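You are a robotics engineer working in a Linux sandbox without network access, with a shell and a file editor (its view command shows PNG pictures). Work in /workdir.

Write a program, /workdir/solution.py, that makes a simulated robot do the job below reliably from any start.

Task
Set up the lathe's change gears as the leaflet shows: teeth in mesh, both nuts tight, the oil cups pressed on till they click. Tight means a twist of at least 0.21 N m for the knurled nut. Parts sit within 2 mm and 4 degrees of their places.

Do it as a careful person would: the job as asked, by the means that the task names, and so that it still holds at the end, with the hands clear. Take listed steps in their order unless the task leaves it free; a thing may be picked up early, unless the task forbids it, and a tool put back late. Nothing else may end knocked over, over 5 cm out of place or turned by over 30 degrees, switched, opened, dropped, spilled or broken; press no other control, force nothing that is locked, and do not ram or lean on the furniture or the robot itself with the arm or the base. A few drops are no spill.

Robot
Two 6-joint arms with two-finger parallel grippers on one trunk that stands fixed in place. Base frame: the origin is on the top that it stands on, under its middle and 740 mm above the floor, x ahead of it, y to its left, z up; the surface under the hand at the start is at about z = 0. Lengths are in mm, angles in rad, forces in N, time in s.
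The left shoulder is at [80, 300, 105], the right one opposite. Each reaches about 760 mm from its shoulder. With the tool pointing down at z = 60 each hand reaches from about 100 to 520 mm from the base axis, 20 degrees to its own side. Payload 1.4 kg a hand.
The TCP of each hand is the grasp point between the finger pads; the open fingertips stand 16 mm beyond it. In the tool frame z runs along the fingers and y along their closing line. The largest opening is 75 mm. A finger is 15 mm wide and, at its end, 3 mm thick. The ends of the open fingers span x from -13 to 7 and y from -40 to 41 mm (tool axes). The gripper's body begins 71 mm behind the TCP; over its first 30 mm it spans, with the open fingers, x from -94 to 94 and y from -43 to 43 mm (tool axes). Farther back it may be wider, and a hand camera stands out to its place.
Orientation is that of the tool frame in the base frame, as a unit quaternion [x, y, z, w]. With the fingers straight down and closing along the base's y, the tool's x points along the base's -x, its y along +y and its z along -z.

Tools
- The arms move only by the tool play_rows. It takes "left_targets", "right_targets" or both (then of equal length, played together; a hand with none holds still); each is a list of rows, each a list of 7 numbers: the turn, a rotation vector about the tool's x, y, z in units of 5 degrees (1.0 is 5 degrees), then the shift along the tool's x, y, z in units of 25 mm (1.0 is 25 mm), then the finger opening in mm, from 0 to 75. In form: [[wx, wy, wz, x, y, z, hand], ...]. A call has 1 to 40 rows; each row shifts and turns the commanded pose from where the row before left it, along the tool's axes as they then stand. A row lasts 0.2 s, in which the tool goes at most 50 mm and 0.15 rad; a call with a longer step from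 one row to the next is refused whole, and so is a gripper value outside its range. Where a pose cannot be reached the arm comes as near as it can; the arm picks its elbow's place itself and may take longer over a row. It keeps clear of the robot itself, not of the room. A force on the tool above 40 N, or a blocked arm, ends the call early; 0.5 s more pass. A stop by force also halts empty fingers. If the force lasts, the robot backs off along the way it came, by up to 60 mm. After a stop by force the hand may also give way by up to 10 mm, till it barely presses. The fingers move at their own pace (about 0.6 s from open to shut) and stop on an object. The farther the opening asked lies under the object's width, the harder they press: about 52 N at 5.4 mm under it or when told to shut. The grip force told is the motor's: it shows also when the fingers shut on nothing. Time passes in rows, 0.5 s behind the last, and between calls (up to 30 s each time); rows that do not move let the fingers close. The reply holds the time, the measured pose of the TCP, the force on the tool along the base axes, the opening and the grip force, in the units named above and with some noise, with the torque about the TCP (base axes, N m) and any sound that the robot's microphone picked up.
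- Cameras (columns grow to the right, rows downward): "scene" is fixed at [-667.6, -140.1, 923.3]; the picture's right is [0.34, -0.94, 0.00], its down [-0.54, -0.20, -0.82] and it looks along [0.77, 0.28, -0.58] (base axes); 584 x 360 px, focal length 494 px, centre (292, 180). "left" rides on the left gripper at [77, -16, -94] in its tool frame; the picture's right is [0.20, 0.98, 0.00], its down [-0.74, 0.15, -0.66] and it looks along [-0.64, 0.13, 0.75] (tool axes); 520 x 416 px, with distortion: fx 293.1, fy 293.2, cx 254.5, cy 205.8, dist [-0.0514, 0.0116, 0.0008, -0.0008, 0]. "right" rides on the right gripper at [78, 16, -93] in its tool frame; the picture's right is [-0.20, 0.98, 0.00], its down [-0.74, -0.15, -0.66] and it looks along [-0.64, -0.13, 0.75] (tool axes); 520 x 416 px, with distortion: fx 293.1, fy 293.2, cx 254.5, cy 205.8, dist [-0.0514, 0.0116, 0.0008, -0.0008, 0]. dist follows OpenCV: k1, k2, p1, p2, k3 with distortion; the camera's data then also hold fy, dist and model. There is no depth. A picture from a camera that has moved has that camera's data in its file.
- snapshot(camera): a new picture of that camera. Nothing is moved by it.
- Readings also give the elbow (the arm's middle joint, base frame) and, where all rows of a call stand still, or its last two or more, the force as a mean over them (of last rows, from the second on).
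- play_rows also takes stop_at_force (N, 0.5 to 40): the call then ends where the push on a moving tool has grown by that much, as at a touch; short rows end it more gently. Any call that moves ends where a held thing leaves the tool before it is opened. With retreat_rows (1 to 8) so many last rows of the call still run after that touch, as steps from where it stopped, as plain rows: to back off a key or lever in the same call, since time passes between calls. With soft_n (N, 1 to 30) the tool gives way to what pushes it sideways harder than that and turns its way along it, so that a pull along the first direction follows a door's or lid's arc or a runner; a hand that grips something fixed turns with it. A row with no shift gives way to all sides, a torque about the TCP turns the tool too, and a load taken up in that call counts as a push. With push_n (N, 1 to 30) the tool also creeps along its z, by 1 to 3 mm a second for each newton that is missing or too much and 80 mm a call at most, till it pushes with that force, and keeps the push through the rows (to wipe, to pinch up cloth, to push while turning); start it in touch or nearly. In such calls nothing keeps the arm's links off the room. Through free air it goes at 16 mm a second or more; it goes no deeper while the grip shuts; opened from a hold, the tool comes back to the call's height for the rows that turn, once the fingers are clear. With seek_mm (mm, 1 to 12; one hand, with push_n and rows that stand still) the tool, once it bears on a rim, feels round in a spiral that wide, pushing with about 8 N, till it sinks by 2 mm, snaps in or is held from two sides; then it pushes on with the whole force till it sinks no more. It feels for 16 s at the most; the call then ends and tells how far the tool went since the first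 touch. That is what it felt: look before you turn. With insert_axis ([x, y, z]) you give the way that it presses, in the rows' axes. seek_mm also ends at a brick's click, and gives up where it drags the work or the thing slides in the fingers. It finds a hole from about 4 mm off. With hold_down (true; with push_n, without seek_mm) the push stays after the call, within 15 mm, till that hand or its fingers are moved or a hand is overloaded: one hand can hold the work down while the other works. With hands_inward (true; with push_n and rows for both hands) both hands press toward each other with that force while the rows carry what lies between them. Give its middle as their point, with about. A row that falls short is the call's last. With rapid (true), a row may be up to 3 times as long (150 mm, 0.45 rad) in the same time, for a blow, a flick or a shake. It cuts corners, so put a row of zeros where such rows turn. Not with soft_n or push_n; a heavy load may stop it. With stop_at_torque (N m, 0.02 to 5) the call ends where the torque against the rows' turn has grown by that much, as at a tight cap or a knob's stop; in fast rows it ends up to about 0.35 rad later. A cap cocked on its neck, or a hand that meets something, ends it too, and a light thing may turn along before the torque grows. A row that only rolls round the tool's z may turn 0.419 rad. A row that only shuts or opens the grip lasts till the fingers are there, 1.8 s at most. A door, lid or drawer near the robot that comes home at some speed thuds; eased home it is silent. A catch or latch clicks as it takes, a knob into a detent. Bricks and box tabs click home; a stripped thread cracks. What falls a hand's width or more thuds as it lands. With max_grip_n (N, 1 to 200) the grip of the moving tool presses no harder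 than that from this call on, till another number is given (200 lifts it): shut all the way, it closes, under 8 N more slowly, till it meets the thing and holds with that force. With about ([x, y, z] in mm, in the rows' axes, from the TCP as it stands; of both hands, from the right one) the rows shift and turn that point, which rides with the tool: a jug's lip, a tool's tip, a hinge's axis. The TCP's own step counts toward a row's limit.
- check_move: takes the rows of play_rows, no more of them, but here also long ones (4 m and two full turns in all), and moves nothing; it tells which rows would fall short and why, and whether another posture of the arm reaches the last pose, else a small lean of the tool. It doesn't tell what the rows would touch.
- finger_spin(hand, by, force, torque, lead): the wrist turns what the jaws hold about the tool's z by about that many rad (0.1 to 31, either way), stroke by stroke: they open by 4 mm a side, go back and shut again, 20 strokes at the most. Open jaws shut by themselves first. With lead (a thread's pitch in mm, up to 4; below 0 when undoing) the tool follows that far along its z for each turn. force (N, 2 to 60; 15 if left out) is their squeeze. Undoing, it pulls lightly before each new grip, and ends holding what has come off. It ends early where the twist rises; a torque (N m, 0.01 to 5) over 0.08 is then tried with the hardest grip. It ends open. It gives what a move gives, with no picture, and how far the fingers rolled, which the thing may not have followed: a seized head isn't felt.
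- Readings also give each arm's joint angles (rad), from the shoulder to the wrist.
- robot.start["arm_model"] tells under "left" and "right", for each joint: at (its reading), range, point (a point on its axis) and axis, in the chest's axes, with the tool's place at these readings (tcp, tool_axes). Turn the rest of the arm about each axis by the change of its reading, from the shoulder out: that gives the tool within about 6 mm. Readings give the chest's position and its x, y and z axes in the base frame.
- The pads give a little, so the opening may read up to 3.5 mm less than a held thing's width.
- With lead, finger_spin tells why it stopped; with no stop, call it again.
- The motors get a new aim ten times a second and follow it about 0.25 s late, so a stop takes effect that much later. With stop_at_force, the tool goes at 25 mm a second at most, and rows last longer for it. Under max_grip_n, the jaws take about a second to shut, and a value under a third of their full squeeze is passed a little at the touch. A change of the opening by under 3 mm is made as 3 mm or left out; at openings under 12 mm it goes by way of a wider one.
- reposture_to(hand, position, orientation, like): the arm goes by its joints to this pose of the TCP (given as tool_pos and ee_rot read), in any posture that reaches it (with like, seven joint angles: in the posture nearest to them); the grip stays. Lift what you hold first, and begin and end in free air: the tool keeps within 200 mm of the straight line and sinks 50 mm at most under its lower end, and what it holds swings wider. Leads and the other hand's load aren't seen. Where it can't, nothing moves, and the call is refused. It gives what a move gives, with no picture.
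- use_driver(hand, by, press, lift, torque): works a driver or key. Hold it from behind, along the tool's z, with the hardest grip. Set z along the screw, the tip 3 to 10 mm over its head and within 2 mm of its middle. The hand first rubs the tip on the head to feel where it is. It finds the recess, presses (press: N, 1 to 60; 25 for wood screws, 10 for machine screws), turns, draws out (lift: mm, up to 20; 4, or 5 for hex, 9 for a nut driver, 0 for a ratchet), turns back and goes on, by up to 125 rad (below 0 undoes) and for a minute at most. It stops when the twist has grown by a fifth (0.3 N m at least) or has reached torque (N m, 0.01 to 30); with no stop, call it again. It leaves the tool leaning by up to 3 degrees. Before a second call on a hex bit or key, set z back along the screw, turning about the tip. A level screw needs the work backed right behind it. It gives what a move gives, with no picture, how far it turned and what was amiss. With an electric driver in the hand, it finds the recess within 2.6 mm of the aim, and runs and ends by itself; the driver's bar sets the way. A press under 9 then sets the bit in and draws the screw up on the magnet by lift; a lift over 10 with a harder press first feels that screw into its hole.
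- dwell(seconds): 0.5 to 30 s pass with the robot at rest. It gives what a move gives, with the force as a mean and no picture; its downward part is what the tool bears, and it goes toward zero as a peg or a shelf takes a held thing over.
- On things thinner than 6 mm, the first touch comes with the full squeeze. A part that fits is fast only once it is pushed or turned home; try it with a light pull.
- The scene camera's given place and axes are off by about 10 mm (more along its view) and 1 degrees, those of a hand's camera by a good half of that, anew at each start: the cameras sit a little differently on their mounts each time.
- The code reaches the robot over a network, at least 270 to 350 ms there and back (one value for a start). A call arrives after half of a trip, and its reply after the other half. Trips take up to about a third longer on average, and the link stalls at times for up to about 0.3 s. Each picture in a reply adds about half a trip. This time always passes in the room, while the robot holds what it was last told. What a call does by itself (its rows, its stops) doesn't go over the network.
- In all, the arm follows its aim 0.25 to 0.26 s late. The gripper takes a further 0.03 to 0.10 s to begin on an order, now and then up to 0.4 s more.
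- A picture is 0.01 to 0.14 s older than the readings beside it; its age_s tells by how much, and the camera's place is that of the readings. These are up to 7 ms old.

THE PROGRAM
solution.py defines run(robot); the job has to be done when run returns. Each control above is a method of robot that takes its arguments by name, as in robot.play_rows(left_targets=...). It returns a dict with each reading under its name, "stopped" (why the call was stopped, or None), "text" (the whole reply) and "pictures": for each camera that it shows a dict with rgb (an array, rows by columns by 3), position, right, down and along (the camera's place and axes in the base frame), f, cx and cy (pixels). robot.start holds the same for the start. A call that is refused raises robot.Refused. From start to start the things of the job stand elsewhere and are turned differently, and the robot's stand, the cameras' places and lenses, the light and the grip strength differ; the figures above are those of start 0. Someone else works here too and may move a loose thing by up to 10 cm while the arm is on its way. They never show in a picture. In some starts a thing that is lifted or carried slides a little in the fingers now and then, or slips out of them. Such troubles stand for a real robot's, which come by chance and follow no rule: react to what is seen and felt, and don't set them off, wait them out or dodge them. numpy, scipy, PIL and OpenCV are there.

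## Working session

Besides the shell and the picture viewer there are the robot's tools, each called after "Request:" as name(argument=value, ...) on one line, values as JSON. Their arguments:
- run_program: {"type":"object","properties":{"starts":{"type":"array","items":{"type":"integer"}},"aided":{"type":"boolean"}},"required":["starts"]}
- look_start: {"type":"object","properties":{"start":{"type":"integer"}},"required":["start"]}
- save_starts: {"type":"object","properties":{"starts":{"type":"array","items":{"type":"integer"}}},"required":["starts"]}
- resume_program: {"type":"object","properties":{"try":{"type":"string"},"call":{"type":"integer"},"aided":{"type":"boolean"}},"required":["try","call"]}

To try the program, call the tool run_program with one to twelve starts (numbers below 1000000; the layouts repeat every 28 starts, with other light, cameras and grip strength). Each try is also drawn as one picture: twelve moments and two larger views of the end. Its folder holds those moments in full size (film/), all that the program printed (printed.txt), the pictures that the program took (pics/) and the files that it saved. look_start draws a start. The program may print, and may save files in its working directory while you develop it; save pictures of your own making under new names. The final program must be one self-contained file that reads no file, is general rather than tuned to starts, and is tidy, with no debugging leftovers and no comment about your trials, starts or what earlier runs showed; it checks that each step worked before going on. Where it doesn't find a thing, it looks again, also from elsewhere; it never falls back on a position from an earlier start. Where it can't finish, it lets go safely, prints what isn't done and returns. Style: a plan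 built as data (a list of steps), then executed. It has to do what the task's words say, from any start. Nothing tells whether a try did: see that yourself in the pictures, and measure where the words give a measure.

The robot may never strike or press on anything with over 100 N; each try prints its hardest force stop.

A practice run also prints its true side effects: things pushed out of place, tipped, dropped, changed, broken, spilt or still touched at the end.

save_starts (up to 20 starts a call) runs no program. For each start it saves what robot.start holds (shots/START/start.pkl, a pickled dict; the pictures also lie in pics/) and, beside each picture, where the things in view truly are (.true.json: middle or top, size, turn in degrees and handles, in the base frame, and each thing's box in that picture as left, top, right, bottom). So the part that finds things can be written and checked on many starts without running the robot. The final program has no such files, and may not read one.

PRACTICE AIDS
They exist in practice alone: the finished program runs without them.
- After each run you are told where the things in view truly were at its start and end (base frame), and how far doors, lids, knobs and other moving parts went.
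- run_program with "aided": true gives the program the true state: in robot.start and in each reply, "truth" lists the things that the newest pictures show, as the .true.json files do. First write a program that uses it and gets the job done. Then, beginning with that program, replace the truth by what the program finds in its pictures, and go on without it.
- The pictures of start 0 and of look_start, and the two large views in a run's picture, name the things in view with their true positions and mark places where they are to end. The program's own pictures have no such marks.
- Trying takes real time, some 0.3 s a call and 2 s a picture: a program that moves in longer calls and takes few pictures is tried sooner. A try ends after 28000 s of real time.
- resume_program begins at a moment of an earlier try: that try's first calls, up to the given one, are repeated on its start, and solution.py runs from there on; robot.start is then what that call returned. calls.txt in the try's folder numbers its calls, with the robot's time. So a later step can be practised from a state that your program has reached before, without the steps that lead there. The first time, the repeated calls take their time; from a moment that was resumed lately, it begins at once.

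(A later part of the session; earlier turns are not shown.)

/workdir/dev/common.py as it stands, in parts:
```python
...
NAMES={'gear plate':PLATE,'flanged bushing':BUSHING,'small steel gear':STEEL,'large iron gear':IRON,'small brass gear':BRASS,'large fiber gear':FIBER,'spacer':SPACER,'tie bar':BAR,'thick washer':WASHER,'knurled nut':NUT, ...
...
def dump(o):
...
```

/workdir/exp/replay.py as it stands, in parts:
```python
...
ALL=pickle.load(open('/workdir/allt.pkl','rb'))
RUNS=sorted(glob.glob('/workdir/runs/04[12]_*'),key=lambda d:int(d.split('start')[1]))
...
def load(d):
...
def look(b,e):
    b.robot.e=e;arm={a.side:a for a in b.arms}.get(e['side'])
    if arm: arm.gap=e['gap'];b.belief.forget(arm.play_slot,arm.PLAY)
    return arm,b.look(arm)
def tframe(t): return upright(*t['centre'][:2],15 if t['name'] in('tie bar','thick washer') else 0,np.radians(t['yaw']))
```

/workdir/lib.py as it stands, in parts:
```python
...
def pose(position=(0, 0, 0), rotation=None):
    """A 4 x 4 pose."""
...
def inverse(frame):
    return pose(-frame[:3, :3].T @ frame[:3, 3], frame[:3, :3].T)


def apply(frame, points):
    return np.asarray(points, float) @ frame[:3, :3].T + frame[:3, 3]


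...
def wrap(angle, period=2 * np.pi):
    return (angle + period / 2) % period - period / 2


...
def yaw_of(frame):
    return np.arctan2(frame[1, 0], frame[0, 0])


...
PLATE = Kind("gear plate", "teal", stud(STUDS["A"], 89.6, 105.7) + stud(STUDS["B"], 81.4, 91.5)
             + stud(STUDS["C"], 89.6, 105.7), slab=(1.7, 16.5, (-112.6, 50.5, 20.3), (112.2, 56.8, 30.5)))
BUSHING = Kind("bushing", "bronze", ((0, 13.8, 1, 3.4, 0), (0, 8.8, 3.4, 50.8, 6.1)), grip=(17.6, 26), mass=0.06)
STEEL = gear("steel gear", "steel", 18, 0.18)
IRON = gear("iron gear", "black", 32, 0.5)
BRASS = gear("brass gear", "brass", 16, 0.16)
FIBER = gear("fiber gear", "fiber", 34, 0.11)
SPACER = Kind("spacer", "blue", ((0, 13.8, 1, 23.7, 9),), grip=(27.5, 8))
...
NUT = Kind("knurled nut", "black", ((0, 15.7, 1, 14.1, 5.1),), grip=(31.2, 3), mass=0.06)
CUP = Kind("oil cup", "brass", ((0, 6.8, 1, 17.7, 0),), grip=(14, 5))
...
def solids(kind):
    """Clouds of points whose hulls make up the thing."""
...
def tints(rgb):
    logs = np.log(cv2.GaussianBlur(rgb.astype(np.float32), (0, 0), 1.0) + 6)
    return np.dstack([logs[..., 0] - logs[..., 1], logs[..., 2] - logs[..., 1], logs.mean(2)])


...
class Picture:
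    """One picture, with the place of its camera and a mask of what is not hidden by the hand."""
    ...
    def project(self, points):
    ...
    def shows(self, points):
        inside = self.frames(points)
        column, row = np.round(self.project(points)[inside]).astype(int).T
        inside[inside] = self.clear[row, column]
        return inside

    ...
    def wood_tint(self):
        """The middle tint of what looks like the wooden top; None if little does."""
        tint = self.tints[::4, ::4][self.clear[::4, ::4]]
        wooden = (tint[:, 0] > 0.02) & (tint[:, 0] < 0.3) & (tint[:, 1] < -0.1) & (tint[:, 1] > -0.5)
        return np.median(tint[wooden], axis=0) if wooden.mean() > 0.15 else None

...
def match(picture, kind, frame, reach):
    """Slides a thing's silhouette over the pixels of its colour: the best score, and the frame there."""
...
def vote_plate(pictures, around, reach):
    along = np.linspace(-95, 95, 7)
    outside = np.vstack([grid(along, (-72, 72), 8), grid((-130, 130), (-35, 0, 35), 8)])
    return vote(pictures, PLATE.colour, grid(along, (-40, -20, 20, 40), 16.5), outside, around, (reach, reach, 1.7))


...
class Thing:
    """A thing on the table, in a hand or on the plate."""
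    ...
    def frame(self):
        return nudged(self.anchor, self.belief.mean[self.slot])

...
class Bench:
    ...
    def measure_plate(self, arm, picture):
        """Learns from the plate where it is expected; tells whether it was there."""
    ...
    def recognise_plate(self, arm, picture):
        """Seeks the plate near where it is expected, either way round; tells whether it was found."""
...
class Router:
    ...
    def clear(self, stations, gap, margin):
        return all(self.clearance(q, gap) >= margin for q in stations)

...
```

```bash
cd /workdir && cat src/04_room.py src/05_belief.py src/06_arm.py
```

```text
# ---------------------------------------------------------------- room to move

def balls_along(start, end, radius):
    """A row of overlapping balls: x, y, z, radius."""
    count = int(np.linalg.norm(np.subtract(end, start)) / (1.3 * radius)) + 2
    return np.c_[np.linspace(start, end, count), np.full(count, radius)]


# Sections of a finger: z, half thickness, far edge, near edge.
FINGER_SECTIONS = ((14, 1.8, -7, 7), (8, 2.3, -12, 8), (1, 2.7, -18, 9), (-7, 3.2, -24, 9), (-16, 4.5, -31, 9),
                   (-27, 6.5, -39, 9), (-40, 9, -49, 10), (-60, 13, -95, 10))
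FINGER_BALLS = np.vstack([balls_along((far + half, half, z), (near - half, half, z), half)
                          for z, half, far, near in FINGER_SECTIONS])
BODY_BALLS = np.vstack([balls_along((-74, y, -92), (-5, y, -92), 23) for y in (-21, 21)]
                       + [balls_along((-44, 0, -115), (-44, 0, -185), 31)])
CAMERA_BALLS = np.vstack([[(85, 16, -103, 21)], balls_along((0, 0, -125), (72, 14, -118), 13)])


def hand_balls(gap, camera_side):
    """The hand in its own frame. Parts far from the fingertips are less sure, and so made larger."""
    finger = FINGER_BALLS + [0, gap / 2, 0, 0]
    balls = np.vstack([finger, finger * [1, -1, 1, 1], BODY_BALLS, CAMERA_BALLS * [1, camera_side, 1, 1]])
    balls[:, 3] += 0.05 * (14 - balls[:, 2])
    return balls


def placed(frame, balls):
    return np.c_[apply(frame, balls[:, :3]), balls[:, 3]]


@functools.cache
def thing_balls(kind):
    points = outline(kind, UP * 1000, teeth=False)[0][::2] if kind.slab else np.vstack(solids(kind))
    return np.c_[points, np.full(len(points), 2.0)]


def blocks_of(kind, frame):
    """A thing as rounded blocks: the frame of the middle, then three half sides and the corner radius."""
    blocks = [(frame @ pose((x, 0, (top + bottom) / 2)), (0, 0, (top - bottom) / 2, radius))
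              for x, radius, bottom, top, _ in kind.rounds if top > bottom]
    if kind.slab:
        bottom, top, (_, _, corner), (length, width, _) = kind.slab
        blocks.append((frame @ pose(UP * (top + bottom) / 2), (length - corner, width - corner, (top - bottom) / 2, corner)))
    return blocks


def rod(start, end, radius):
    """A round block from one point to another."""
    way = np.subtract(end, start)
    axes = Rotation.align_vectors([way], [UP])[0].as_matrix()
    return pose(np.add(start, end) / 2, axes), (0, 0, np.linalg.norm(way) / 2 + radius / 3, radius)


class Room:
    """Blocks to keep away from."""

    def __init__(self, blocks):
        self.inward = np.array([inverse(frame)[:3] for frame, _ in blocks])
        self.sizes = np.array([size for _, size in blocks], float)

    def clearance(self, balls):
        """The least distance between the balls and the blocks."""
        local = self.inward[:, :, :3] @ balls[:, :3].T + self.inward[:, :, 3:]
        beyond = np.abs(local) - self.sizes[:, :3, None]
        sideways = np.hypot(*np.maximum(beyond[:, :2], 0).swapaxes(0, 1)) - self.sizes[:, 3:]
        return (np.hypot(np.maximum(sideways, 0), np.maximum(beyond[:, 2], 0)) - balls[:, 3]).min()


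# ---------------------------------------------------------------- what is believed

class Belief:
    """One Kalman filter over the errors of both arms and the places of all things."""

    def __init__(self):
        self.mean, self.spread = np.zeros(0), np.zeros((0, 0))

    def add(self, sigmas):
        slot = slice(len(self.mean), len(self.mean) + len(sigmas))
        self.mean, self.spread = np.pad(self.mean, (0, len(sigmas))), np.pad(self.spread, (0, len(sigmas)))
        self.forget(slot, sigmas)
        return slot

    def forget(self, slot, sigmas):
        self.mean[slot] = self.spread[slot] = self.spread[:, slot] = 0
        self.spread[slot, slot] = np.diag(np.square(sigmas))

    def learn(self, slopes, noise, information, pull):
        shared = self.spread @ slopes.T
        gain = shared @ np.linalg.inv(np.eye(len(pull)) + information @ (slopes @ shared + noise))
        self.mean += gain @ pull
        self.spread -= gain @ information @ shared.T
        self.spread = (self.spread + self.spread.T) / 2


class Thing:
    """A thing on the table, in a hand or on the plate."""

    RESTING = (0.003, 0.003, 0.2, 20, 20, 0.3)
    UNSURE = (0.003, 0.003, 0.3, 50, 50, 0.3)

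    def __init__(self, belief, kind, frame, sigmas=RESTING, trust=0.0):
        self.belief, self.kind, self.anchor, self.trust = belief, kind, frame, trust
        self.slot = belief.add(sigmas)

    @property
    def frame(self):
        return nudged(self.anchor, self.belief.mean[self.slot])

    def put(self, frame, sigmas=RESTING):
        self.anchor = frame
        self.belief.forget(self.slot, sigmas)


# ---------------------------------------------------------------- one arm

class Failure(Exception):
    """A step did not work."""


class Stopped(Failure):
    """The robot ended a move early."""


class Arm:
    """An arm with its camera: where it truly is, and how to move it there."""

    DEAD_BAND = np.array([0.005, 0.015, 0.013, 0.013, 0.015, 0.014])
    FINEST = np.array([0.001, 0.002, 0.002, 0.002, 0.003, 0.005])
    PLAY = (0.002, 0.0025, 0.0025, 0.003, 0.003, 0.003)
    STIFFNESS = np.array([85, 85, 85, 42, 13, 15])      # N m / rad

    def __init__(self, robot, side, belief):
        self.robot, self.side, self.belief = robot, side, belief
        self.chain = Chain(robot.start["arm_model"][side], np.array(robot.start["chest position"]))
        self.offsets, self.play_slot = belief.add([0.03] * 6), belief.add(self.PLAY)
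        self.sag, self.load_sag = belief.add([0.003, 0.005, 0.02, 0.02]), belief.add([0.003, 0.004, 0.01, 0.01])
        self.stand, self.wrist = belief.add([0.015] * 3 + [4] * 3), belief.add([0.04] * 3 + [4] * 3)
        self.held, self.in_hand = None, np.eye(4)
        self.read(robot.start)
        self.command, self.push, self.opening = self.q.copy(), 0.0, min(self.gap, 75.0)
        self.told_mount = inverse(self.chain.forward(self.q)) @ camera_of(robot.start["pictures"][side])
        self.mount, self.practised, self.heard = self.told_mount, False, ""
        self.rest_bearing, self.rest_height = self.bearing(self.tool[:3, 3]), max(self.tool[2, 3], 160)

    def read(self, reply):
        told = pose(reply[self.side + "_tool_pos"], Rotation.from_quat(reply[self.side + "_ee_rot"]).as_matrix())
        q = self.chain.joints(told)
        self.q = np.array(reply[self.side + "_joint angles"])[Chain.MOVING] if q is None else q
        self.gap, self.reply = reply[self.side + "_finger_gap"], reply

    # ---- where it truly is

    def torques(self, q):
        """What the arm's own weight and its load put on joints two to five (N m)."""
        tool, points, axes = self.chain.links(q)
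        middles = np.array([points[1] + points[2], points[2] + points[3], 2 * points[4], points[5] + tool[:3, 3]]) / 2
        levers = np.cross(np.vstack([middles, tool[:3, 3]])[None] - points[1:5, None], UP * -0.0098)
        moments = np.einsum("jmk,jk->jm", levers, axes[1:5])
        carried = np.array([[1, 1, 0.5, 0.8], [0, 1, 0.5, 0.8], [0, 0, 0.5, 0.8], [0, 0, 0, 0.8]])
        return (moments[:, :4] * carried).sum(1), moments[:, 4] * (self.held.kind.mass if self.held else 0)

    def bend(self, q):
        mean, (own, load) = self.belief.mean, self.torques(q)
        return mean[self.offsets] + np.r_[0, mean[self.sag] * own + mean[self.load_sag] * load, 0]

    def footing(self):
        foot = pose(self.chain.base)
        return twisted(foot, self.belief.mean[self.stand]) @ inverse(foot)

    def tool_at(self, q):
        return self.footing() @ twisted(self.chain.forward(q + self.bend(q)), self.belief.mean[self.wrist])

    @property
    def tool(self):
        return self.tool_at(self.q + self.belief.mean[self.play_slot])

    def joints_for(self, tool):
        """The readings at which the fingers truly stand at this pose; None if out of reach."""
        flange = inverse(self.footing()) @ tool @ inverse(twisted(np.eye(4), self.belief.mean[self.wrist]))
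        bent = self.chain.joints(flange)
        return None if bent is None else bent - self.bend(bent - self.belief.mean[self.offsets])

    def slopes(self, origin):
        """How the hand's pose, taken about a point, changes with each number of the belief."""
        def screws(axes, points):
            return np.vstack([axes.T, np.cross(axes, origin - points).T])

        def body(frame):
            return np.hstack([screws(frame[:3, :3].T, frame[:3, 3]), np.vstack([np.zeros((3, 3)), frame[:3, :3]])])
        _, points, axes = self.chain.links(self.q + self.bend(self.q))
        joints, (own, load) = screws(axes, points), self.torques(self.q)
        slopes = np.zeros((6, len(self.belief.mean)))
        slopes[:, self.offsets] = slopes[:, self.play_slot] = joints
        slopes[:, self.sag], slopes[:, self.load_sag] = joints[:, 1:5] * own, joints[:, 1:5] * load
        slopes[:, self.stand], slopes[:, self.wrist] = body(pose(self.chain.base)), body(self.tool)
        return slopes

    def balls(self, q, gap, loaded=True):
        """The hand, what it holds and the forearm, at these readings."""
        tool, points, axes = self.chain.links(q + self.bend(q))
        footing = self.footing()
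        tool, points = footing @ twisted(tool, self.belief.mean[self.wrist]), apply(footing, points)
        parts = [placed(tool, hand_balls(gap, np.sign(self.mount[1, 3]))), balls_along(points[2], points[3], 45),
                 np.r_[points[4], 50][None]]
        if self.held and loaded:
            parts.append(placed(tool @ self.in_hand, thing_balls(self.held.kind)))
        return np.vstack(parts)

    def blocks(self):
        """The whole arm as it stands, as something to keep away from."""
        tool, points, _ = self.chain.links(self.q)
        rods = [(points[1], points[2], 45), (points[2], points[3], 45), (points[4], apply(tool, (-44, 0, -60)), 60),
                apply(tool, [(-20, 0, -70), (0, 0, 5)]).tolist() + [45], apply(tool, [(0, 0, -120), (85, 0, -105)]).tolist() + [40]]
        return [rod(*each) for each in rods]

    def bearing(self, point):
        """The direction in which a point lies from the arm's base."""
        return np.arctan2(point[1] - self.chain.base[1], point[0] - self.chain.base[0])

    def distance(self, point):
        return np.linalg.norm(point[:2] - self.chain.base[:2])

    # ---- its camera

    def find_mount(self, data):
        """Learns from the fingers in a picture how the camera sits; tells whether they showed well."""
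        mount, quality = find_mount(Picture(data, self.told_mount), self.gap)
        if quality > 0.5:
            self.mount = mount
        return quality > 0.5

    def snapshot(self):
        data = self.robot.snapshot(camera=self.side)["pictures"][self.side]
        q = self.chain.joints(camera_of(data) @ inverse(self.told_mount))
        self.q = self.q if q is None else q
        return data

    def develop(self, data):
        picture = Picture(data, self.tool @ self.mount)
        mask_hand(picture, self.tool, self.gap)
        return picture

    # ---- moving

    def row(self, twist):
        return [float(value) for value in np.r_[twist[:3] / np.radians(5), twist[3:] / 25, self.opening]]

    def play(self, path, **options):
        """Commands one row for each set of joint angles."""
        for first in range(0, len(path), 40):
            tools = [self.chain.forward(q) for q in [self.command, *path[first:first + 40]]]
            rows = [self.row(twist_between(a, b)) for a, b in zip(tools, tools[1:])]
            self.read(self.robot.play_rows(**{self.side + "_targets": rows}, **options))
            self.belief.forget(self.play_slot, self.PLAY)
            self.command = np.array(path[first:first + 40][-1])
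            self.heard += "".join(line for line in self.reply["text"].splitlines() if line.startswith("heard"))
            if self.reply["stopped"]:
                self.command, self.push = self.q.copy(), 0.0
                raise Stopped(self.reply["stopped"])

    def give(self, q, push):
        """How far the soft joints must be sent beyond q to bear the load and to push down (N)."""
        tool, points, axes = self.chain.links(q)
        weight = 9.8 * self.held.kind.mass if self.held else 0.0
        return np.cross(axes, tool[:3, 3] - points) @ UP * (weight - push) / 1000 / self.STIFFNESS

    def steps(self, stations, pace):
        """Rows' worth of joint angles from the command through the stations, at most pace mm each."""
        path = []
        for start, end in zip([self.command, *stations], stations):
            tools = [self.chain.forward(start + (end - start) * share) for share in np.linspace(0, 1, 5)]
            twists = np.array([twist_between(a, b) for a, b in zip(tools, tools[1:])]) * 4
            count = int(max(np.linalg.norm(twists[:, 3:], axis=1).max() / pace,
                            np.linalg.norm(twists[:, :3], axis=1).max() / min(0.14, pace / 120))) + 1
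            path += [start + (end - start) * (k + 1) / count for k in range(count)]
        return path

    def go(self, stations, pace=30.0, push=0.0, free=True, **options):
        """Moves through sets of joint angles, leading each joint by its friction.

        In free air the command cannot lie far from the readings, and is corrected if it seems to.
        """
        slack = self.command - self.q - self.give(self.q, self.push)
        if free:
            self.command += np.clip(slack, -1.3 * self.DEAD_BAND, 1.3 * self.DEAD_BAND) - slack
        lead, aims = np.clip(slack, -0.85 * self.DEAD_BAND, 0.85 * self.DEAD_BAND), []
        for start, end in zip([self.q, *stations], stations):
            lead = np.where(np.abs(end - start) > self.FINEST, np.sign(end - start) * 0.85 * self.DEAD_BAND, lead)
            aims.append(end + lead + self.give(end, push))
        self.push = push
        self.play(self.steps(aims, pace), **options)

    def within_reach(self, tool, margin=0.03):
        """The readings for a pose, or None if it is too near the arm's limits."""
        q = self.joints_for(tool)
        return q if self.chain.margin(q) >= margin else None

    def reach(self, tool):
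        q = self.within_reach(tool, 0.0)
        if q is None:
            raise Failure(f"the {self.side} hand cannot reach {np.round(tool[:3, 3])}")
        return q

    def line(self, end, start=None):
        """Joint angles along a straight line of the hand."""
        start = self.tool if start is None else start
        twist = nudge_between(start, end)
        count = int(max(np.linalg.norm(twist[3:]) / 25, np.linalg.norm(twist[:3]) / 0.2)) + 1
        return [self.reach(nudged(start, twist * (k + 1) / count)) for k in range(count)]

    def settle(self, tool, within=1.0, tries=5):
        """Nudges the hand until it stands at a pose; returns what is left, in mm."""
        for attempt in range(tries + 1):
            miss = nudge_between(self.tool_at(self.q), tool)
            left = np.linalg.norm(miss * [30, 30, 15, 1, 1, 0.5])
            if left < within * (1 + 0.15 * attempt) or attempt == tries:
                return left
            self.go([self.reach(tool)], pace=6.0)

    def grip(self, opening, **options):
        self.opening = float(np.clip(opening, 0, 75))
        self.play([self.command], **options)
```

```bash
cd /workdir && cat src/07_bench.py src/08_route.py src/09_survey.py; echo ------; cat dev/common.py dev/t2.py; echo ------; cat exp/replay.py
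```

```text
# ---------------------------------------------------------------- the bench and what is seen on it

class Bench:
    """The arms and the things, kept up to date from pictures."""

    FIT_NOISE = spread_of(0.002, 0.002, 0.15, 0.25)

    def __init__(self, robot):
        self.robot, self.belief = robot, Belief()
        self.arms = [Arm(robot, side, self.belief) for side in ("left", "right")]
        self.plate, self.loose, self.fitted, self.fixtures = None, [], [], []
        self.woods = {"scene": [], "left": [], "right": []}

    def shapes(self, but=None):
        """Kind and frame of every known thing that is not in a hand."""
        shapes = [(thing.kind, thing.frame) for thing in [self.plate, *self.loose] if thing not in (None, but)]
        return shapes + [(kind, self.plate.frame @ place) for kind, place in self.fitted] + self.fixtures

    # ---- pictures

    def look(self, arm):
        """A picture from a hand's camera, or from the scene camera if there is no arm."""
        if arm:
            picture = arm.develop(arm.snapshot())
        else:
            data = self.robot.snapshot(camera="scene")["pictures"]["scene"]
            picture = Picture(data, camera_of(data))
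        for other in self.arms:
            points = other.chain.links(other.q)[1]
            foot = points[0] * [1, 1, 0]
            picture.cover_balls(balls_along(foot, points[1], 58))
            picture.cover([foot + grid((-45, 45), (-112, 112), 4)], grow=2)
            if other is not arm:
                picture.cover_balls(np.vstack([other.balls(other.q, other.gap), balls_along(points[1], points[2], 45)]))
        picture.cover_balls(np.vstack([balls_along(UP * 40, UP * 700, 30), [(0, 0, 10, 60)]]))
        woods, tint = self.woods[arm.side if arm else "scene"], picture.wood_tint()
        woods += [] if tint is None else [tint]
        picture.wood = np.median(woods, axis=0) if woods else WOOD
        return picture

    def in_front(self, picture, thing, frame):
        """The other things that may hide some of this one."""
        def off_sight(kind, other):
            way = frame[:3, 3] - picture.eye
            share = np.clip((other[:3, 3] - picture.eye) @ way / (way @ way), 0, 1)
            return np.linalg.norm(other[:3, 3] - picture.eye - share * way) - kind.radius - kind.height
        held = [(arm.held.kind, arm.tool @ arm.in_hand) for arm in self.arms if arm.held not in (None, thing)]
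        return [shape for shape in self.shapes(but=thing) + held if off_sight(*shape) < thing.kind.radius]

    # ---- measuring

    def expectation(self, arm, thing):
        """How a thing's place in the camera's view depends on the belief, and how unsure it is."""
        slopes = -arm.slopes(thing.frame[:3, 3])
        slopes[:, thing.slot] = np.eye(6)
        return slopes, slopes @ self.belief.spread @ slopes.T + self.FIT_NOISE

    def learn(self, arm, picture, thing, fit):
        sight = thing.frame[:3, 3] - picture.eye
        along = np.r_[0, 0, 0, sight * np.linalg.norm(sight) * 0.15 / (picture.focal[0] * thing.kind.radius)]
        self.belief.learn(self.expectation(arm, thing)[0], self.FIT_NOISE + np.outer(along, along), fit.information,
                          fit.information @ nudge_between(thing.frame, fit.frame) + fit.pull)
        picture.camera = arm.tool @ arm.mount

    def fit_plate(self, arm, picture, frame, reaches):
        spread = self.expectation(arm, self.plate)[1]
        return fit_thing(picture, PLATE, frame, spread, reaches, self.in_front(picture, self.plate, frame))

    def measure_plate(self, arm, picture):
        """Learns from the plate where it is expected; tells whether it was there."""
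        for reaches in ((5, 3, 2, 2), (16, 12, 8, 5, 3, 2, 2)):
            fit = self.fit_plate(arm, picture, self.plate.frame, reaches)
            if fit.quality > 0.55 and fit.count > 40:
                self.learn(arm, picture, self.plate, fit)
                return True
        return False

    def recognise_plate(self, arm, picture):
        """Seeks the plate near where it is expected, either way round; tells whether it was found."""
        rough, score = vote_plate([picture], self.plate.frame, 120)
        fits = [self.fit_plate(arm, picture, rough @ upright(0, 0, 0, way) @ pose((slide, 0, 0)), (16, 12, 8, 5, 3, 2, 2))
                for way in (0, np.pi) for slide in (0, -6, 6)]
        fit = max(fits, key=lambda each: each.quality)
        if score < 0.2 or fit.quality < 0.55 or fit.count < 80:
            return False
        if not arm.practised and any(other.practised for other in self.arms):
            if abs(wrap(yaw_of(fit.frame) - yaw_of(self.plate.frame))) > 0.5:
                return False
        else:
            self.plate.put(upright(*fit.frame[:2, 3], 0, yaw_of(fit.frame)), Thing.UNSURE)
        self.learn(arm, picture, self.plate, fit)
        return True


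# ---------------------------------------------------------------- ways through the room

class Router:
    """Finds clear ways for one arm among the things as they now stand."""

    LEVEL = 118.0       # nothing but the leaflet and the robot stands as high
    # Ways to get up there within the arm's reach: lean outward (rad) and shift outward (mm).
    EXITS = ((0, 0), (0.15, 0), (0, -50), (0.3, 0), (0, 50), (0.15, -110), (0.5, 0), (0.15, 90), (0.3, -200), (0.4, 130))

    def __init__(self, bench, arm, but=None):
        self.arm = arm
        blocks = [block for shape in bench.shapes(but) for block in blocks_of(*shape)]
        blocks += [block for other in bench.arms if other is not arm for block in other.blocks() + stand_blocks(other)]
        self.room, self.body = Room(blocks + MAST), Room(stand_blocks(arm) + TRUNK)
        self.doubt = 0 if arm.practised else 12

    def clearance(self, q, gap, loaded=True):
        """How far the arm keeps from the things, the table and the robot's own keep-out zone."""
        balls = self.arm.balls(q, gap, loaded)
        wide = placed(self.arm.chain.forward(q), hand_balls(75, np.sign(self.arm.mount[1, 3])))
        large = balls[balls[:, 3] > 5]
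        return min(self.room.clearance(balls), (large[:, 2] - large[:, 3]).min(), self.body.clearance(wide) + 5)

    def clear(self, stations, gap, margin):
        return all(self.clearance(q, gap) >= margin for q in stations)

    def lowest(self, q, gap):
        balls = self.arm.balls(q, gap)
        return (balls[:, 2] - balls[:, 3]).min()

    def exits(self, q, gap):
        """Up to three clear ways from q to the travelling level, the plainest first."""
        arm, tool, found = self.arm, self.arm.tool_at(q), []
        rise = self.LEVEL + self.doubt - self.lowest(q, gap)
        if rise < 3:
            return [[q]]
        margin = min(5, self.clearance(q, gap) - 1)
        outward, knee = direction(arm.bearing(tool[:3, 3])), shifted(tool, UP * min(rise / 2, 15))
        for lean, shift in self.EXITS:
            top = nudged(tool, np.r_[np.cross(outward, UP) * lean, outward * shift + UP * (rise + 30 * lean)])
            if arm.within_reach(top) is not None:
                with contextlib.suppress(Failure):
                    way = [q] + (arm.line(knee, tool) if arm.within_reach(knee) is not None else [])
                    way += arm.line(top, arm.tool_at(way[-1]))
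                    if self.clear(way[1:], gap, margin):
                        found.append(way)
            if len(found) == 3:
                break
        return found

    def crossing(self, stations, gap):
        """Whether the joints may sweep from station to station at the travelling level."""
        margin = min(10 + self.doubt, self.clearance(stations[0], gap) - 1, self.clearance(stations[-1], gap) - 1)
        for start, end in zip(stations, stations[1:]):
            count = int(np.abs((end - start) * [500, 400, 300, 200, 200, 120]).max() / 20) + 1
            for q in np.linspace(start, end, count + 1)[1:]:
                if self.clearance(q, gap) < margin or self.lowest(q, gap) < self.LEVEL - 10:
                    return False
        return True

    def tucked(self, q):
        """The hand drawn in and up, on the same side as at q."""
        bearing = self.arm.chain.signs[0] * q[0]
        position = self.arm.chain.base * [1, 1, 0] + direction(bearing) * 200 + UP * 200
        return self.arm.joints_for(pose(position, hand_axes(bearing, 0.35)))

    def route(self, goal, gap):
        """Stations from where the arm is to the goal; None if there is no clear way."""
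        arm, end = self.arm, self.arm.tool_at(goal)
        if np.linalg.norm((end - arm.tool)[:2, 3]) < 50 and np.abs(goal - arm.q).max() < 0.7:
            with contextlib.suppress(Failure):
                way = arm.line(end)
                if self.clear(way, gap, min(5, self.clearance(arm.q, gap) - 1, self.clearance(goal, gap) - 1)):
                    return way
        ways = list(itertools.product(self.exits(arm.q, gap), self.exits(goal, gap)))
        for detour in range(3):
            for out, back in ways:
                vias = ([], [self.tucked((out[-1] + back[-1]) / 2)], [self.tucked(out[-1]), self.tucked(back[-1])])[detour]
                if self.crossing([out[-1], *vias, back[-1]], gap):
                    return out[1:] + vias + back[::-1]
        return None

    def travel(self, tools, margin=4.0):
        """Goes to the first of these poses that has a clear way to it; tells whether one had."""
        gap = max(self.arm.gap, self.arm.opening)
        for tool in tools:
            goal = self.arm.within_reach(tool)
            if goal is not None and self.clearance(goal, gap) >= margin + self.doubt:
                way = self.route(goal, gap)
                if way:
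                    self.arm.go(way)
                    return True
        return False


def stand_blocks(arm):
    foot = arm.chain.base * [1, 1, 0]
    return [(pose(foot + UP * 75), (0, 0, 75, 63)), (pose(foot + UP * 4), (38, 105, 4, 0))]


TRUNK = [(pose(UP * 75), (0, 0, 75, 42))]
MAST = [(pose(UP * 20), (0, 0, 20, 56)), (pose(UP * 45), (0, 0, 45, 42)), (pose(UP * 400), (0, 0, 400, 27))]


def views(arm, point, distance, turns=(0, 0.4, -0.4, 0.8, -0.8, 1.3, -1.3), tilts=(0.22, 0.05, 0.45, 0.7, 0.95, -0.25)):
    """Poses from which the hand's camera sees a point in front of its fingers."""
    for turned, tilt in sorted(itertools.product(turns, tilts),
                               key=lambda pair: turns.index(pair[0]) + tilts.index(pair[1])):
        axes = hand_axes(arm.bearing(point) + turned, tilt)
        yield pose(point - axes[:, 2] * distance, axes)


def lookout(arm, bearing, radius, z, tilt):
    return pose(arm.chain.base * [1, 1, 0] + direction(bearing) * radius + UP * z, hand_axes(bearing, tilt))


# ---------------------------------------------------------------- getting to know the bench

def inward(arm):
    """The sense of turning that takes an arm toward the other."""
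    return -np.sign(arm.chain.base[1])


def rest(bench, arm, bearing=None):
    """Draws the hand up and in over its own base."""
    bearing = arm.rest_bearing if bearing is None else bearing
    poses = [lookout(arm, bearing, radius, arm.rest_height, tilt) for radius in (150, 200) for tilt in (0.1, 0.4, 0.8)]
    return Router(bench, arm).travel(poses, margin=-10)


def find_plate(bench):
    """Finds the plate roughly from afar, and returns the arm that is nearer to it."""
    for turned in (0, 0.6, 1.2, 1.8):
        for arm in bench.arms:
            arm.opening = 0.0
            rest(bench, arm, arm.rest_bearing + inward(arm) * turned)
        frame, score = vote_plate([bench.look(arm) for arm in [None, *bench.arms]], pose((300, 0, 0)), 450)
        if score > 0.4:
            bench.plate = Thing(bench.belief, PLATE, frame, Thing.UNSURE)
            main = min(bench.arms, key=lambda arm: arm.distance(frame[:3, 3]))
            if practise(bench, main):
                return main
            bench.plate = None
    raise Failure("the gear plate was not found")


def practise(bench, arm):
    """Looks at the plate from several sides to learn the arm's errors; tells whether that worked."""
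    arm.opening, seen = 0.0, 0
    for turned, distance in ((0, 165), (0.7, 145), (-0.7, 145), (0, 130), (0.35, 200), (-0.35, 240), (0, 300), (0.5, 300)):
        poses = views(arm, apply(bench.plate.frame, PLATE.middle), distance, turns=(turned, turned / 2))
        if seen < 4 and Router(bench, arm).travel(poses):
            picture = bench.look(arm)
            seen += bool(seen and bench.measure_plate(arm, picture) or bench.recognise_plate(arm, picture))
    arm.practised = seen >= 2
    return arm.practised
------
import pickle,time
np.set_printoptions(suppress=True,precision=1,linewidth=200)
NAMES={'gear plate':PLATE,'flanged bushing':BUSHING,'small steel gear':STEEL,'large iron gear':IRON,'small brass gear':BRASS,'large fiber gear':FIBER,'spacer':SPACER,'tie bar':BAR,'thick washer':WASHER,'knurled nut':NUT,'oil cup':CUP}
def overlay(pic,items,sc=2,teeth=True,crop=None,text=''):
    im=cv2.resize(pic.rgb[:,:,::-1],None,fx=sc,fy=sc,interpolation=cv2.INTER_CUBIC)
    for kind,fr in items:
        P,D=outline(kind,apply(inverse(fr),pic.eye),teeth);P=apply(fr,P);ok=pic.shows(P)&~hides(kind,fr,P,pic.eye,-.1)
        for k2,f2 in items:
            if f2 is not fr: ok&=~hides(k2,f2,P,pic.eye,.3)
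        for u in pic.project(P[ok]): cv2.circle(im,tuple(np.round((u+.5)*sc-.5).astype(int).tolist()),1,(0,255,0),-1)
    if crop is not None:
        u=np.clip(np.round(pic.project(crop[0])[0]*sc).astype(int),crop[1],np.array(im.shape[1::-1])-crop[1]);im=im[u[1]-crop[1]:u[1]+crop[1],u[0]-crop[1]:u[0]+crop[1]]
    im=np.ascontiguousarray(im[::-1,::-1]);cv2.putText(im,text,(4,16),0,.5,(0,255,255),1);return im
def sheet(ims,path,cols):
    ims=list(ims)+[ims[0]*0]*(-len(ims)%cols);cv2.imwrite(path,np.vstack([np.hstack(ims[k:k+cols]) for k in range(0,len(ims),cols)]))
CAP=200
class Spy:
    def __init__(s,robot,n=0): s.r=robot;s.n=n;s.last=n+CAP;s.start=robot.start;s.Refused=robot.Refused;s.log=[]
    def __getattr__(s,name):
        def f(**k):
            if s.n>=s.last: raise SystemExit('call cap')
            s.n+=1;r=getattr(s.r,name)(**k)
            s.log.append((name,k,{a:({c:{x:y for x,y in p.items() if x!='rgb'} for c,p in b.items()} if a=='pictures' else b) for a,b in r.items()}));return r
        return f
def dump(o):
    def conv(x,seen):
        if id(x) in seen: return seen[id(x)]
        if isinstance(x,Spy): return ('@robot',)
        if isinstance(x,Kind): return ('@kind',x.name)
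        if type(x).__name__ in globals() and hasattr(x,'__dict__') and not isinstance(x,(Picture,Rotation)):
            d={'@class':type(x).__name__};seen[id(x)]=d;d.update({k:conv(v,seen) for k,v in x.__dict__.items()});return d
        if isinstance(x,Picture): return None
        if isinstance(x,list): return [conv(v,seen) for v in x]
        if isinstance(x,tuple): return tuple(conv(v,seen) for v in x)
        if isinstance(x,dict): return {k:conv(v,seen) for k,v in x.items() if k not in('pictures','arm_model')}
        return x
    return conv(o,{})
def undump(o,robot):
    KN={v.name:v for v in globals().values() if isinstance(v,Kind)}
    def conv(x,seen):
        if id(x) in seen: return seen[id(x)]
        if isinstance(x,tuple) and len(x) and isinstance(x[0],str) and x[0]=='@robot': return robot
        if isinstance(x,tuple) and len(x) and isinstance(x[0],str) and x[0]=='@kind': return KN[x[1]]
        if isinstance(x,dict) and '@class' in x:
            y=object.__new__(globals()[x['@class']]);seen[id(x)]=y;y.__dict__.update({k:conv(v,seen) for k,v in x.items() if k!='@class'});return y
        if isinstance(x,list): return [conv(v,seen) for v in x]
        if isinstance(x,tuple): return tuple(conv(v,seen) for v in x)
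        if isinstance(x,dict): return {k:conv(v,seen) for k,v in x.items()}
        return x
    return conv(o,{})
def checkpoint(b,tag):
    pickle.dump(dump(b),open(f'ck_{b.robot.n}.pkl','wb'));print('== checkpoint',tag,b.robot.n)
def restore(robot,run,n):
    return undump(pickle.load(open(f'/workdir/runs/{run}/ck_{n}.pkl','rb')),Spy(robot,n))
def run(robot):
    globals()['CAP']=120
    spy=Spy(robot);b=Bench(spy);LOG=[]
    print([a.find_mount(robot.start['pictures'][a.side]) for a in b.arms])
    look=b.look
    def logged(arm):
        p=look(arm);LOG.append(dict(p=p,side=arm and arm.side,q=arm and arm.q.copy(),gap=arm and arm.gap,truth=spy.log[-1][2].get('truth'),data=spy.log[-1][2]['pictures']));return p
    b.look=logged
    fp=b.fit_plate
    def f(*a):
        r=fp(*a);return r
    b.fit_plate=f
    try:
        arm=find_plate(b);print('\nmain',arm.side,b.plate.frame[:3,3],np.degrees(yaw_of(b.plate.frame)),arm.reply['time'])
        for rad,z,tilt,bs in ((130,150,.02,(-.7,-.1,.5,1.1,1.7,2.2)),(290,170,.25,(1.5,.9,.3,-.3))):
            for bb in bs:
                if rad>200 and bb in(.9,.3): rad2=230
                else: rad2=rad
                ok=Router(b,arm).travel([lookout(arm,bb*inward(arm),rad2,z,tilt)])
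                if ok: p=b.look(arm);b.measure_plate(arm,p)
                else: print(bb,'no way')
    finally:
        for e in LOG:
            p=e.pop('p');e.update(rgb=p.rgb,camera=p.camera,clear=np.packbits(p.clear),wood=p.wood)
        b.look=b.fit_plate=None;pickle.dump((LOG,dump(b),{k:v for k,v in robot.start.items() if k!='pictures'}),open('survey.pkl','wb'))
------
import sys;sys.path.insert(0,'/workdir')
from lib import *
exec(open('/workdir/dev/common.py').read())
import glob
ALL=pickle.load(open('/workdir/allt.pkl','rb'))
RUNS=sorted(glob.glob('/workdir/runs/04[12]_*'),key=lambda d:int(d.split('start')[1]))
class Fake:
    def snapshot(s,camera):
        return {'pictures':{camera:dict(s.e['data'][camera],rgb=s.e['rgb'])}}
def load(d):
    LOG,old,start=pickle.load(open(d+'/survey.pkl','rb'));r=Fake();n=int(d.split('start')[1])
    r.start=dict(start,pictures={e['side']:e['data'][e['side']] for e in LOG[1:3]})
    b=Bench(r)
    for a,o in zip(b.arms,old['arms']): a.told_mount=o['told_mount'];a.mount=o['mount'];a.q=[e['q'] for e in LOG if e['side']==a.side][0];a.gap=0
    T=[]
    for t in [t for e in LOG for t in e['truth'] or []]+list(ALL[n%28].values()):
        if not any(u['name']==t['name'] and np.linalg.norm(np.subtract(u['centre'],t['centre']))<15 for u in T): T.append(t)
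    return b,LOG,T,n
def look(b,e):
    b.robot.e=e;arm={a.side:a for a in b.arms}.get(e['side'])
    if arm: arm.gap=e['gap'];b.belief.forget(arm.play_slot,arm.PLAY)
    return arm,b.look(arm)
def tframe(t): return upright(*t['centre'][:2],15 if t['name'] in('tie bar','thick washer') else 0,np.radians(t['yaw']))
```

```bash
cd /workdir && cat > exp/t_det0.py <<'EOF'
from replay import *
import collections
names=collections.Counter()
for k,v in ALL.items():
    for t in v.values(): names[(t['name'],tuple(np.round(t['size']).astype(int)))]+=1
print(names)
for d in RUNS:
    b,LOG,T,n=load(d)
    print(n,len(LOG),[(e['side'] or 's')[0] for e in LOG],len(T))
print(T[0])
EOF
cd exp && python t_det0.py
```

```text
Counter({('flanged bushing', (np.int64(27), np.int64(27), np.int64(51))): 83, ('spacer', (np.int64(27), np.int64(27), np.int64(24))): 56, ('knurled nut', (np.int64(31), np.int64(31), np.int64(14))): 53, ('thick washer', (np.int64(25), np.int64(25), np.int64(4))): 52, ('oil cup', (np.int64(15), np.int64(15), np.int64(18))): 40, ('gear plate', (np.int64(225), np.int64(114), np.int64(106))): 28, ('small steel gear', (np.int64(50), np.int64(49), np.int64(24))): 28, ('large iron gear', (np.int64(85), np.int64(85), np.int64(28))): 28, ('small brass gear', (np.int64(45), np.int64(45), np.int64(24))): 28, ('large fiber gear', (np.int64(90), np.int64(90), np.int64(24))): 28, ('tie bar', (np.int64(160), np.int64(24), np.int64(8))): 28, ('gear grease tin', (np.int64(87), np.int64(87), np.int64(85))): 1})
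4 17 ['s', 'l', 'r', 'l', 'l', 'l', 'l', 'l', 'l', 'l', 'l', 'l', 'l', 'l', 'l', 'l', 'l'] 18
9 18 ['s', 'l', 'r', 'r', 'r', 'r', 'r', 'r', 'r', 'r', 'r', 'r', 'r', 'r', 'r', 'r', 'r', 'r'] 17
16 17 ['s', 'l', 'r', 'l', 'l', 'l', 'l', 'l', 'l', 'l', 'l', 'l', 'l', 'l', 'l', 'l', 'l'] 19
22 17 ['s', 'l', 'r', 'l', 'l', 'l', 'l', 'l', 'l', 'l', 'l', 'l', 'l', 'l', 'l', 'l', 'l'] 16
39 17 ['s', 'l', 'r', 'l', 'l', 'l', 'l', 'l', 'l', 'l', 'l', 'l', 'l', 'l', 'l', 'l', 'l'] 17
40 19 ['s', 'l', 'r', 'l', 'l', 'l', 'l', 'l', 'l', 'l', 'l', 'l', 'l', 'l', 'l', 'l', 'l', 'l', 'l'] 18
69 11 ['s', 'l', 'r', 'r', 'r', 'r', 'r', 'r', 'r', 'r', 'r'] 20
71 11 ['s', 'l', 'r', 'l', 'l', 'l', 'l', 'l', 'l', 'l', 'l'] 16
101 17 ['s', 'l', 'r', 'l', 'l', 'l', 'l', 'l', 'l', 'l', 'l', 'l', 'l', 'l', 'l', 'l', 'l'] 19
104 17 ['s', 'l', 'r', 'l', 'l', 'l', 'l', 'l', 'l', 'l', 'l', 'l', 'l', 'l', 'l', 'l', 'l'] 18
133 13 ['s', 'l', 'r', 'l', 'l', 'l', 'l', 'l', 'l', 'l', 'l', 'l', 'l'] 17
166 17 ['s', 'l', 'r', 'l', 'l', 'l', 'l', 'l', 'l', 'l', 'l', 'l', 'l', 'l', 'l', 'l', 'l'] 20
{'name': 'gear plate', 'centre': [354.0, 155.0, 53.0], 'size': [225.0, 114.0, 106.0], 'yaw': -139.0, 'tilt': 0, 'foot_top_z': [0.0, 106.0]}
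```

```bash
cd /workdir && cat > exp/t_det1.py <<'EOF'
from replay import *
import time
PARTS=(FIBER,IRON,STEEL,BRASS,BUSHING,NUT,SPACER,CUP)
def calibrate(d):
    b,LOG,T,n=load(d);P=[look(b,e)[1] for e in LOG[:3]]
    fr,sc=vote_plate(P,pose((300,0,0)),450);b.plate=Thing(b.belief,PLATE,fr,Thing.UNSURE);seen=0;out=[]
    for e in LOG[3:]:
        arm,p=look(b,e)
        if arm is None or arm.side!=LOG[-1]['side']: continue
        if seen<4: seen+=bool(seen and b.measure_plate(arm,p) or b.recognise_plate(arm,p))
        else: arm.practised=True;b.measure_plate(arm,p)
    for e in LOG[3:]:
        if e['side']!=LOG[-1]['side']: continue
        arm,p=look(b,e);b.measure_plate(arm,p);out.append(p)
    return b,out,T,n,P
if __name__=='__main__':
    D={}
    for d in RUNS:
        b,out,T,n,P=calibrate(d)
        D[n]=dict(b=dump(b) if 0 else None,plate=b.plate.frame,T=T,pics=[dict(rgb=p.rgb,camera=p.camera,clear=p.clear,wood=p.wood,own=p.wood_tint(),f=p.focal,c=p.centre,dist=p.dist) for p in out+P[:1]])
        t=[t for t in T if t['name']=='gear plate'][0];print(n,len(out),b.plate.frame[:2,3]-t['centre'][:2],np.degrees(wrap(yaw_of(b.plate.frame)-np.radians(t['yaw']))))
    pickle.dump(D,open('det.pkl','wb'))
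EOF
cd exp && time python t_det1.py
```

```text
4 14 [ 0.2 -4. ] 0.15358255198354154
9 15 [-6.   5.7] 0.8071255125451211
16 14 [-2.4  3.5] 0.5151274782280614
22 14 [-2.  -0.6] 0.06353593307202902
39 14 [ 4.9 -0.8] 0.629235878951797
40 16 [-8.4  1.5] -0.10742182631431368
69 8 [ 7.7 15.5] 1.8215782939221767
71 8 [25.7 -7.2] -1.2275420650121158
101 14 [-22.2 -11.2] -1.2804944454049192
104 14 [-1.9 -3.3] 0.2276066969318544
133 10 [19.7  6.2] 0.6576622316452697
166 14 [4.5 3.3] 0.12938204005429366
real	0m24.260s
user	0m28.429s
sys	0m0.560s
```

```bash
cd /workdir && cat > exp/t_det2.py <<'EOF'
from replay import *
D=pickle.load(open('det.pkl','rb'))
def mk(e):
    p=Picture(dict(rgb=e['rgb'],f=e['f'][0],fy=e['f'][1],cx=e['c'][0],cy=e['c'][1],dist=e['dist']),e['camera']);p.clear=e['clear'].copy();p.wood=e['wood'];return p
def truths(v):
    t=[t for t in v['T'] if t['name']=='gear plate'][0];G=v['plate']@inverse(tframe(t))
    return [(NAMES[t['name']],G@tframe(t)) for t in v['T'] if t['name'] in NAMES]
if __name__=='__main__':
    S={}
    for n,v in D.items():
        TT=truths(v)
        for e in v['pics'][:-1]:
            p=mk(e)
            for k,fr in TT:
                if k in(PLATE,) or np.linalg.norm(fr[:3,3]-p.eye)>400 or not p.shows(apply(fr,np.vstack(solids(k)))).all(): continue
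                sc,f2=match(p,k,fr,12)
                m=np.zeros(p.clear.shape,np.uint8)
                for c in solids(k): cv2.fillConvexPoly(m,cv2.convexHull(np.round(p.project(apply(f2,c))).astype(np.int32)),1)
                m=cv2.erode(m,np.ones((5,5),np.uint8))>0
                if m.sum()<10: continue
                own=e['own'] if e['own'] is not None else e['wood']
                S.setdefault(k.name,[]).append((n,sc,np.linalg.norm((f2-fr)[:3,3]),*np.percentile(p.tints[m]-own,[15,50,85],axis=0).T.ravel(),*(own-e['wood'])))
    np.set_printoptions(precision=2)
    for k,s in S.items():
        s=np.array(s);print(k,len(s),'score',np.percentile(s[:,1],[5,25,50]),'off',np.percentile(s[:,2],[50,90]))
        for j,nm in enumerate('rbl'): print('   ',nm,'p15',np.percentile(s[:,3+3*j],[5,50]),'med',np.percentile(s[:,4+3*j],[5,50,95]),'p85',np.percentile(s[:,5+3*j],[50,95]))
    s=np.vstack([np.array(s) for s in S.values()]);print(np.percentile(s[:,-3:],[1,10,50,90,99],axis=0))
EOF
cd exp && time python t_det2.py
```

```text
steel gear 25 score [0.63 0.7  0.72] off [2.6  4.65]
    r p15 [-0.16 -0.16] med [-0.15 -0.14 -0.12] p85 [-0.09 -0.07]
    b p15 [0.12 0.17] med [0.21 0.25 0.27] p85 [0.28 0.29]
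    l p15 [-0.94 -0.77] med [-0.47 -0.39 -0.22] p85 [-0.15 -0.04]
tie bar 40 score [0.59 0.7  0.71] off [0.   5.14]
    r p15 [-0.08  0.46] med [0.53 0.56 0.57] p85 [0.65 0.69]
    b p15 [0.07 0.12] med [0.15 0.17 0.17] p85 [0.18 0.19]
    l p15 [-1.16 -1.03] med [-0.58 -0.45 -0.37] p85 [-0.36 -0.27]
washer 99 score [0.64 0.72 0.74] off [1.66 3.03]
    r p15 [-0.16 -0.14] med [-0.14 -0.13 -0.12] p85 [-0.07 -0.05]
    b p15 [0.12 0.17] med [0.21 0.24 0.25] p85 [0.25 0.26]
    l p15 [-0.39 -0.31] med [-0.09  0.03  0.11] p85 [0.09 0.17]
oil cup 91 score [0.81 0.86 0.88] off [1.35 3.29]
    r p15 [0.04 0.07] med [0.06 0.12 0.18] p85 [0.19 0.22]
    b p15 [-0.87 -0.77] med [-0.74 -0.62 -0.55] p85 [-0.55 -0.47]
    l p15 [-0.95 -0.74] med [-0.8  -0.58 -0.18] p85 [-0.42  0.03]
bushing 75 score [0.75 0.79 0.81] off [1.86 3.35]
    r p15 [0.19 0.22] med [0.27 0.31 0.33] p85 [0.34 0.36]
    b p15 [-0.71 -0.67] med [-0.64 -0.61 -0.44] p85 [-0.41 -0.32]
    l p15 [-1.57 -0.98] med [-0.89 -0.79 -0.68] p85 [-0.69 -0.37]
iron gear 21 score [0.78 0.8  0.81] off [2.02 3.97]
    r p15 [-0.15 -0.14] med [-0.14 -0.13 -0.12] p85 [-0.1  -0.08]
    b p15 [0.2  0.22] med [0.25 0.28 0.3 ] p85 [0.29 0.31]
    l p15 [-1.75 -1.64] med [-1.1  -1.03 -0.95] p85 [-0.96 -0.86]
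fiber gear 9 score [0.77 0.82 0.83] off [0.   3.67]
    r p15 [0.16 0.21] med [0.22 0.24 0.25] p85 [0.29 0.29]
    b p15 [-0.11 -0.09] med [-0.04 -0.03  0.01] p85 [0.01 0.05]
    l p15 [-1.16 -1.1 ] med [-0.59 -0.54 -0.42] p85 [-0.44 -0.33]
knurled nut 58 score [0.59 0.65 0.7 ] off [1.34 3.09]
    r p15 [-0.17 -0.15] med [-0.15 -0.14 -0.11] p85 [-0.02  0.01]
    b p15 [0.03 0.12] med [0.25 0.3  0.32] p85 [0.32 0.34]
    l p15 [-1.59 -1.36] med [-1.13 -1.01 -0.74] p85 [-0.96 -0.69]
spacer 35 score [0.36 0.49 0.57] off [3.19 5.29]
    r p15 [-0.51 -0.45] med [-0.35 -0.33 -0.26] p85 [-0.23 -0.17]
    b p15 [0.27 0.36] med [0.35 0.44 0.48] p85 [0.54 0.57]
    l p15 [-1.66 -1.42] med [-1.23 -0.95 -0.83] p85 [-0.5  -0.32]
brass gear 16 score [0.73 0.8  0.83] off [1.88 3.47]
    r p15 [0.04 0.08] med [0.13 0.17 0.18] p85 [0.21 0.23]
    b p15 [-1.05 -0.99] med [-0.81 -0.77 -0.67] p85 [-0.53 -0.34]
    l p15 [-1.37 -1.22] med [-0.95 -0.83 -0.72] p85 [-0.52 -0.3 ]
[[-0.02 -0.02 -0.24]
 [-0.01 -0.01 -0.1 ]
 [ 0.   -0.   -0.  ]
 [ 0.01  0.02  0.08]
 [ 0.01  0.07  0.12]]
real	0m5.906s
user	0m5.539s
sys	0m0.387s
```

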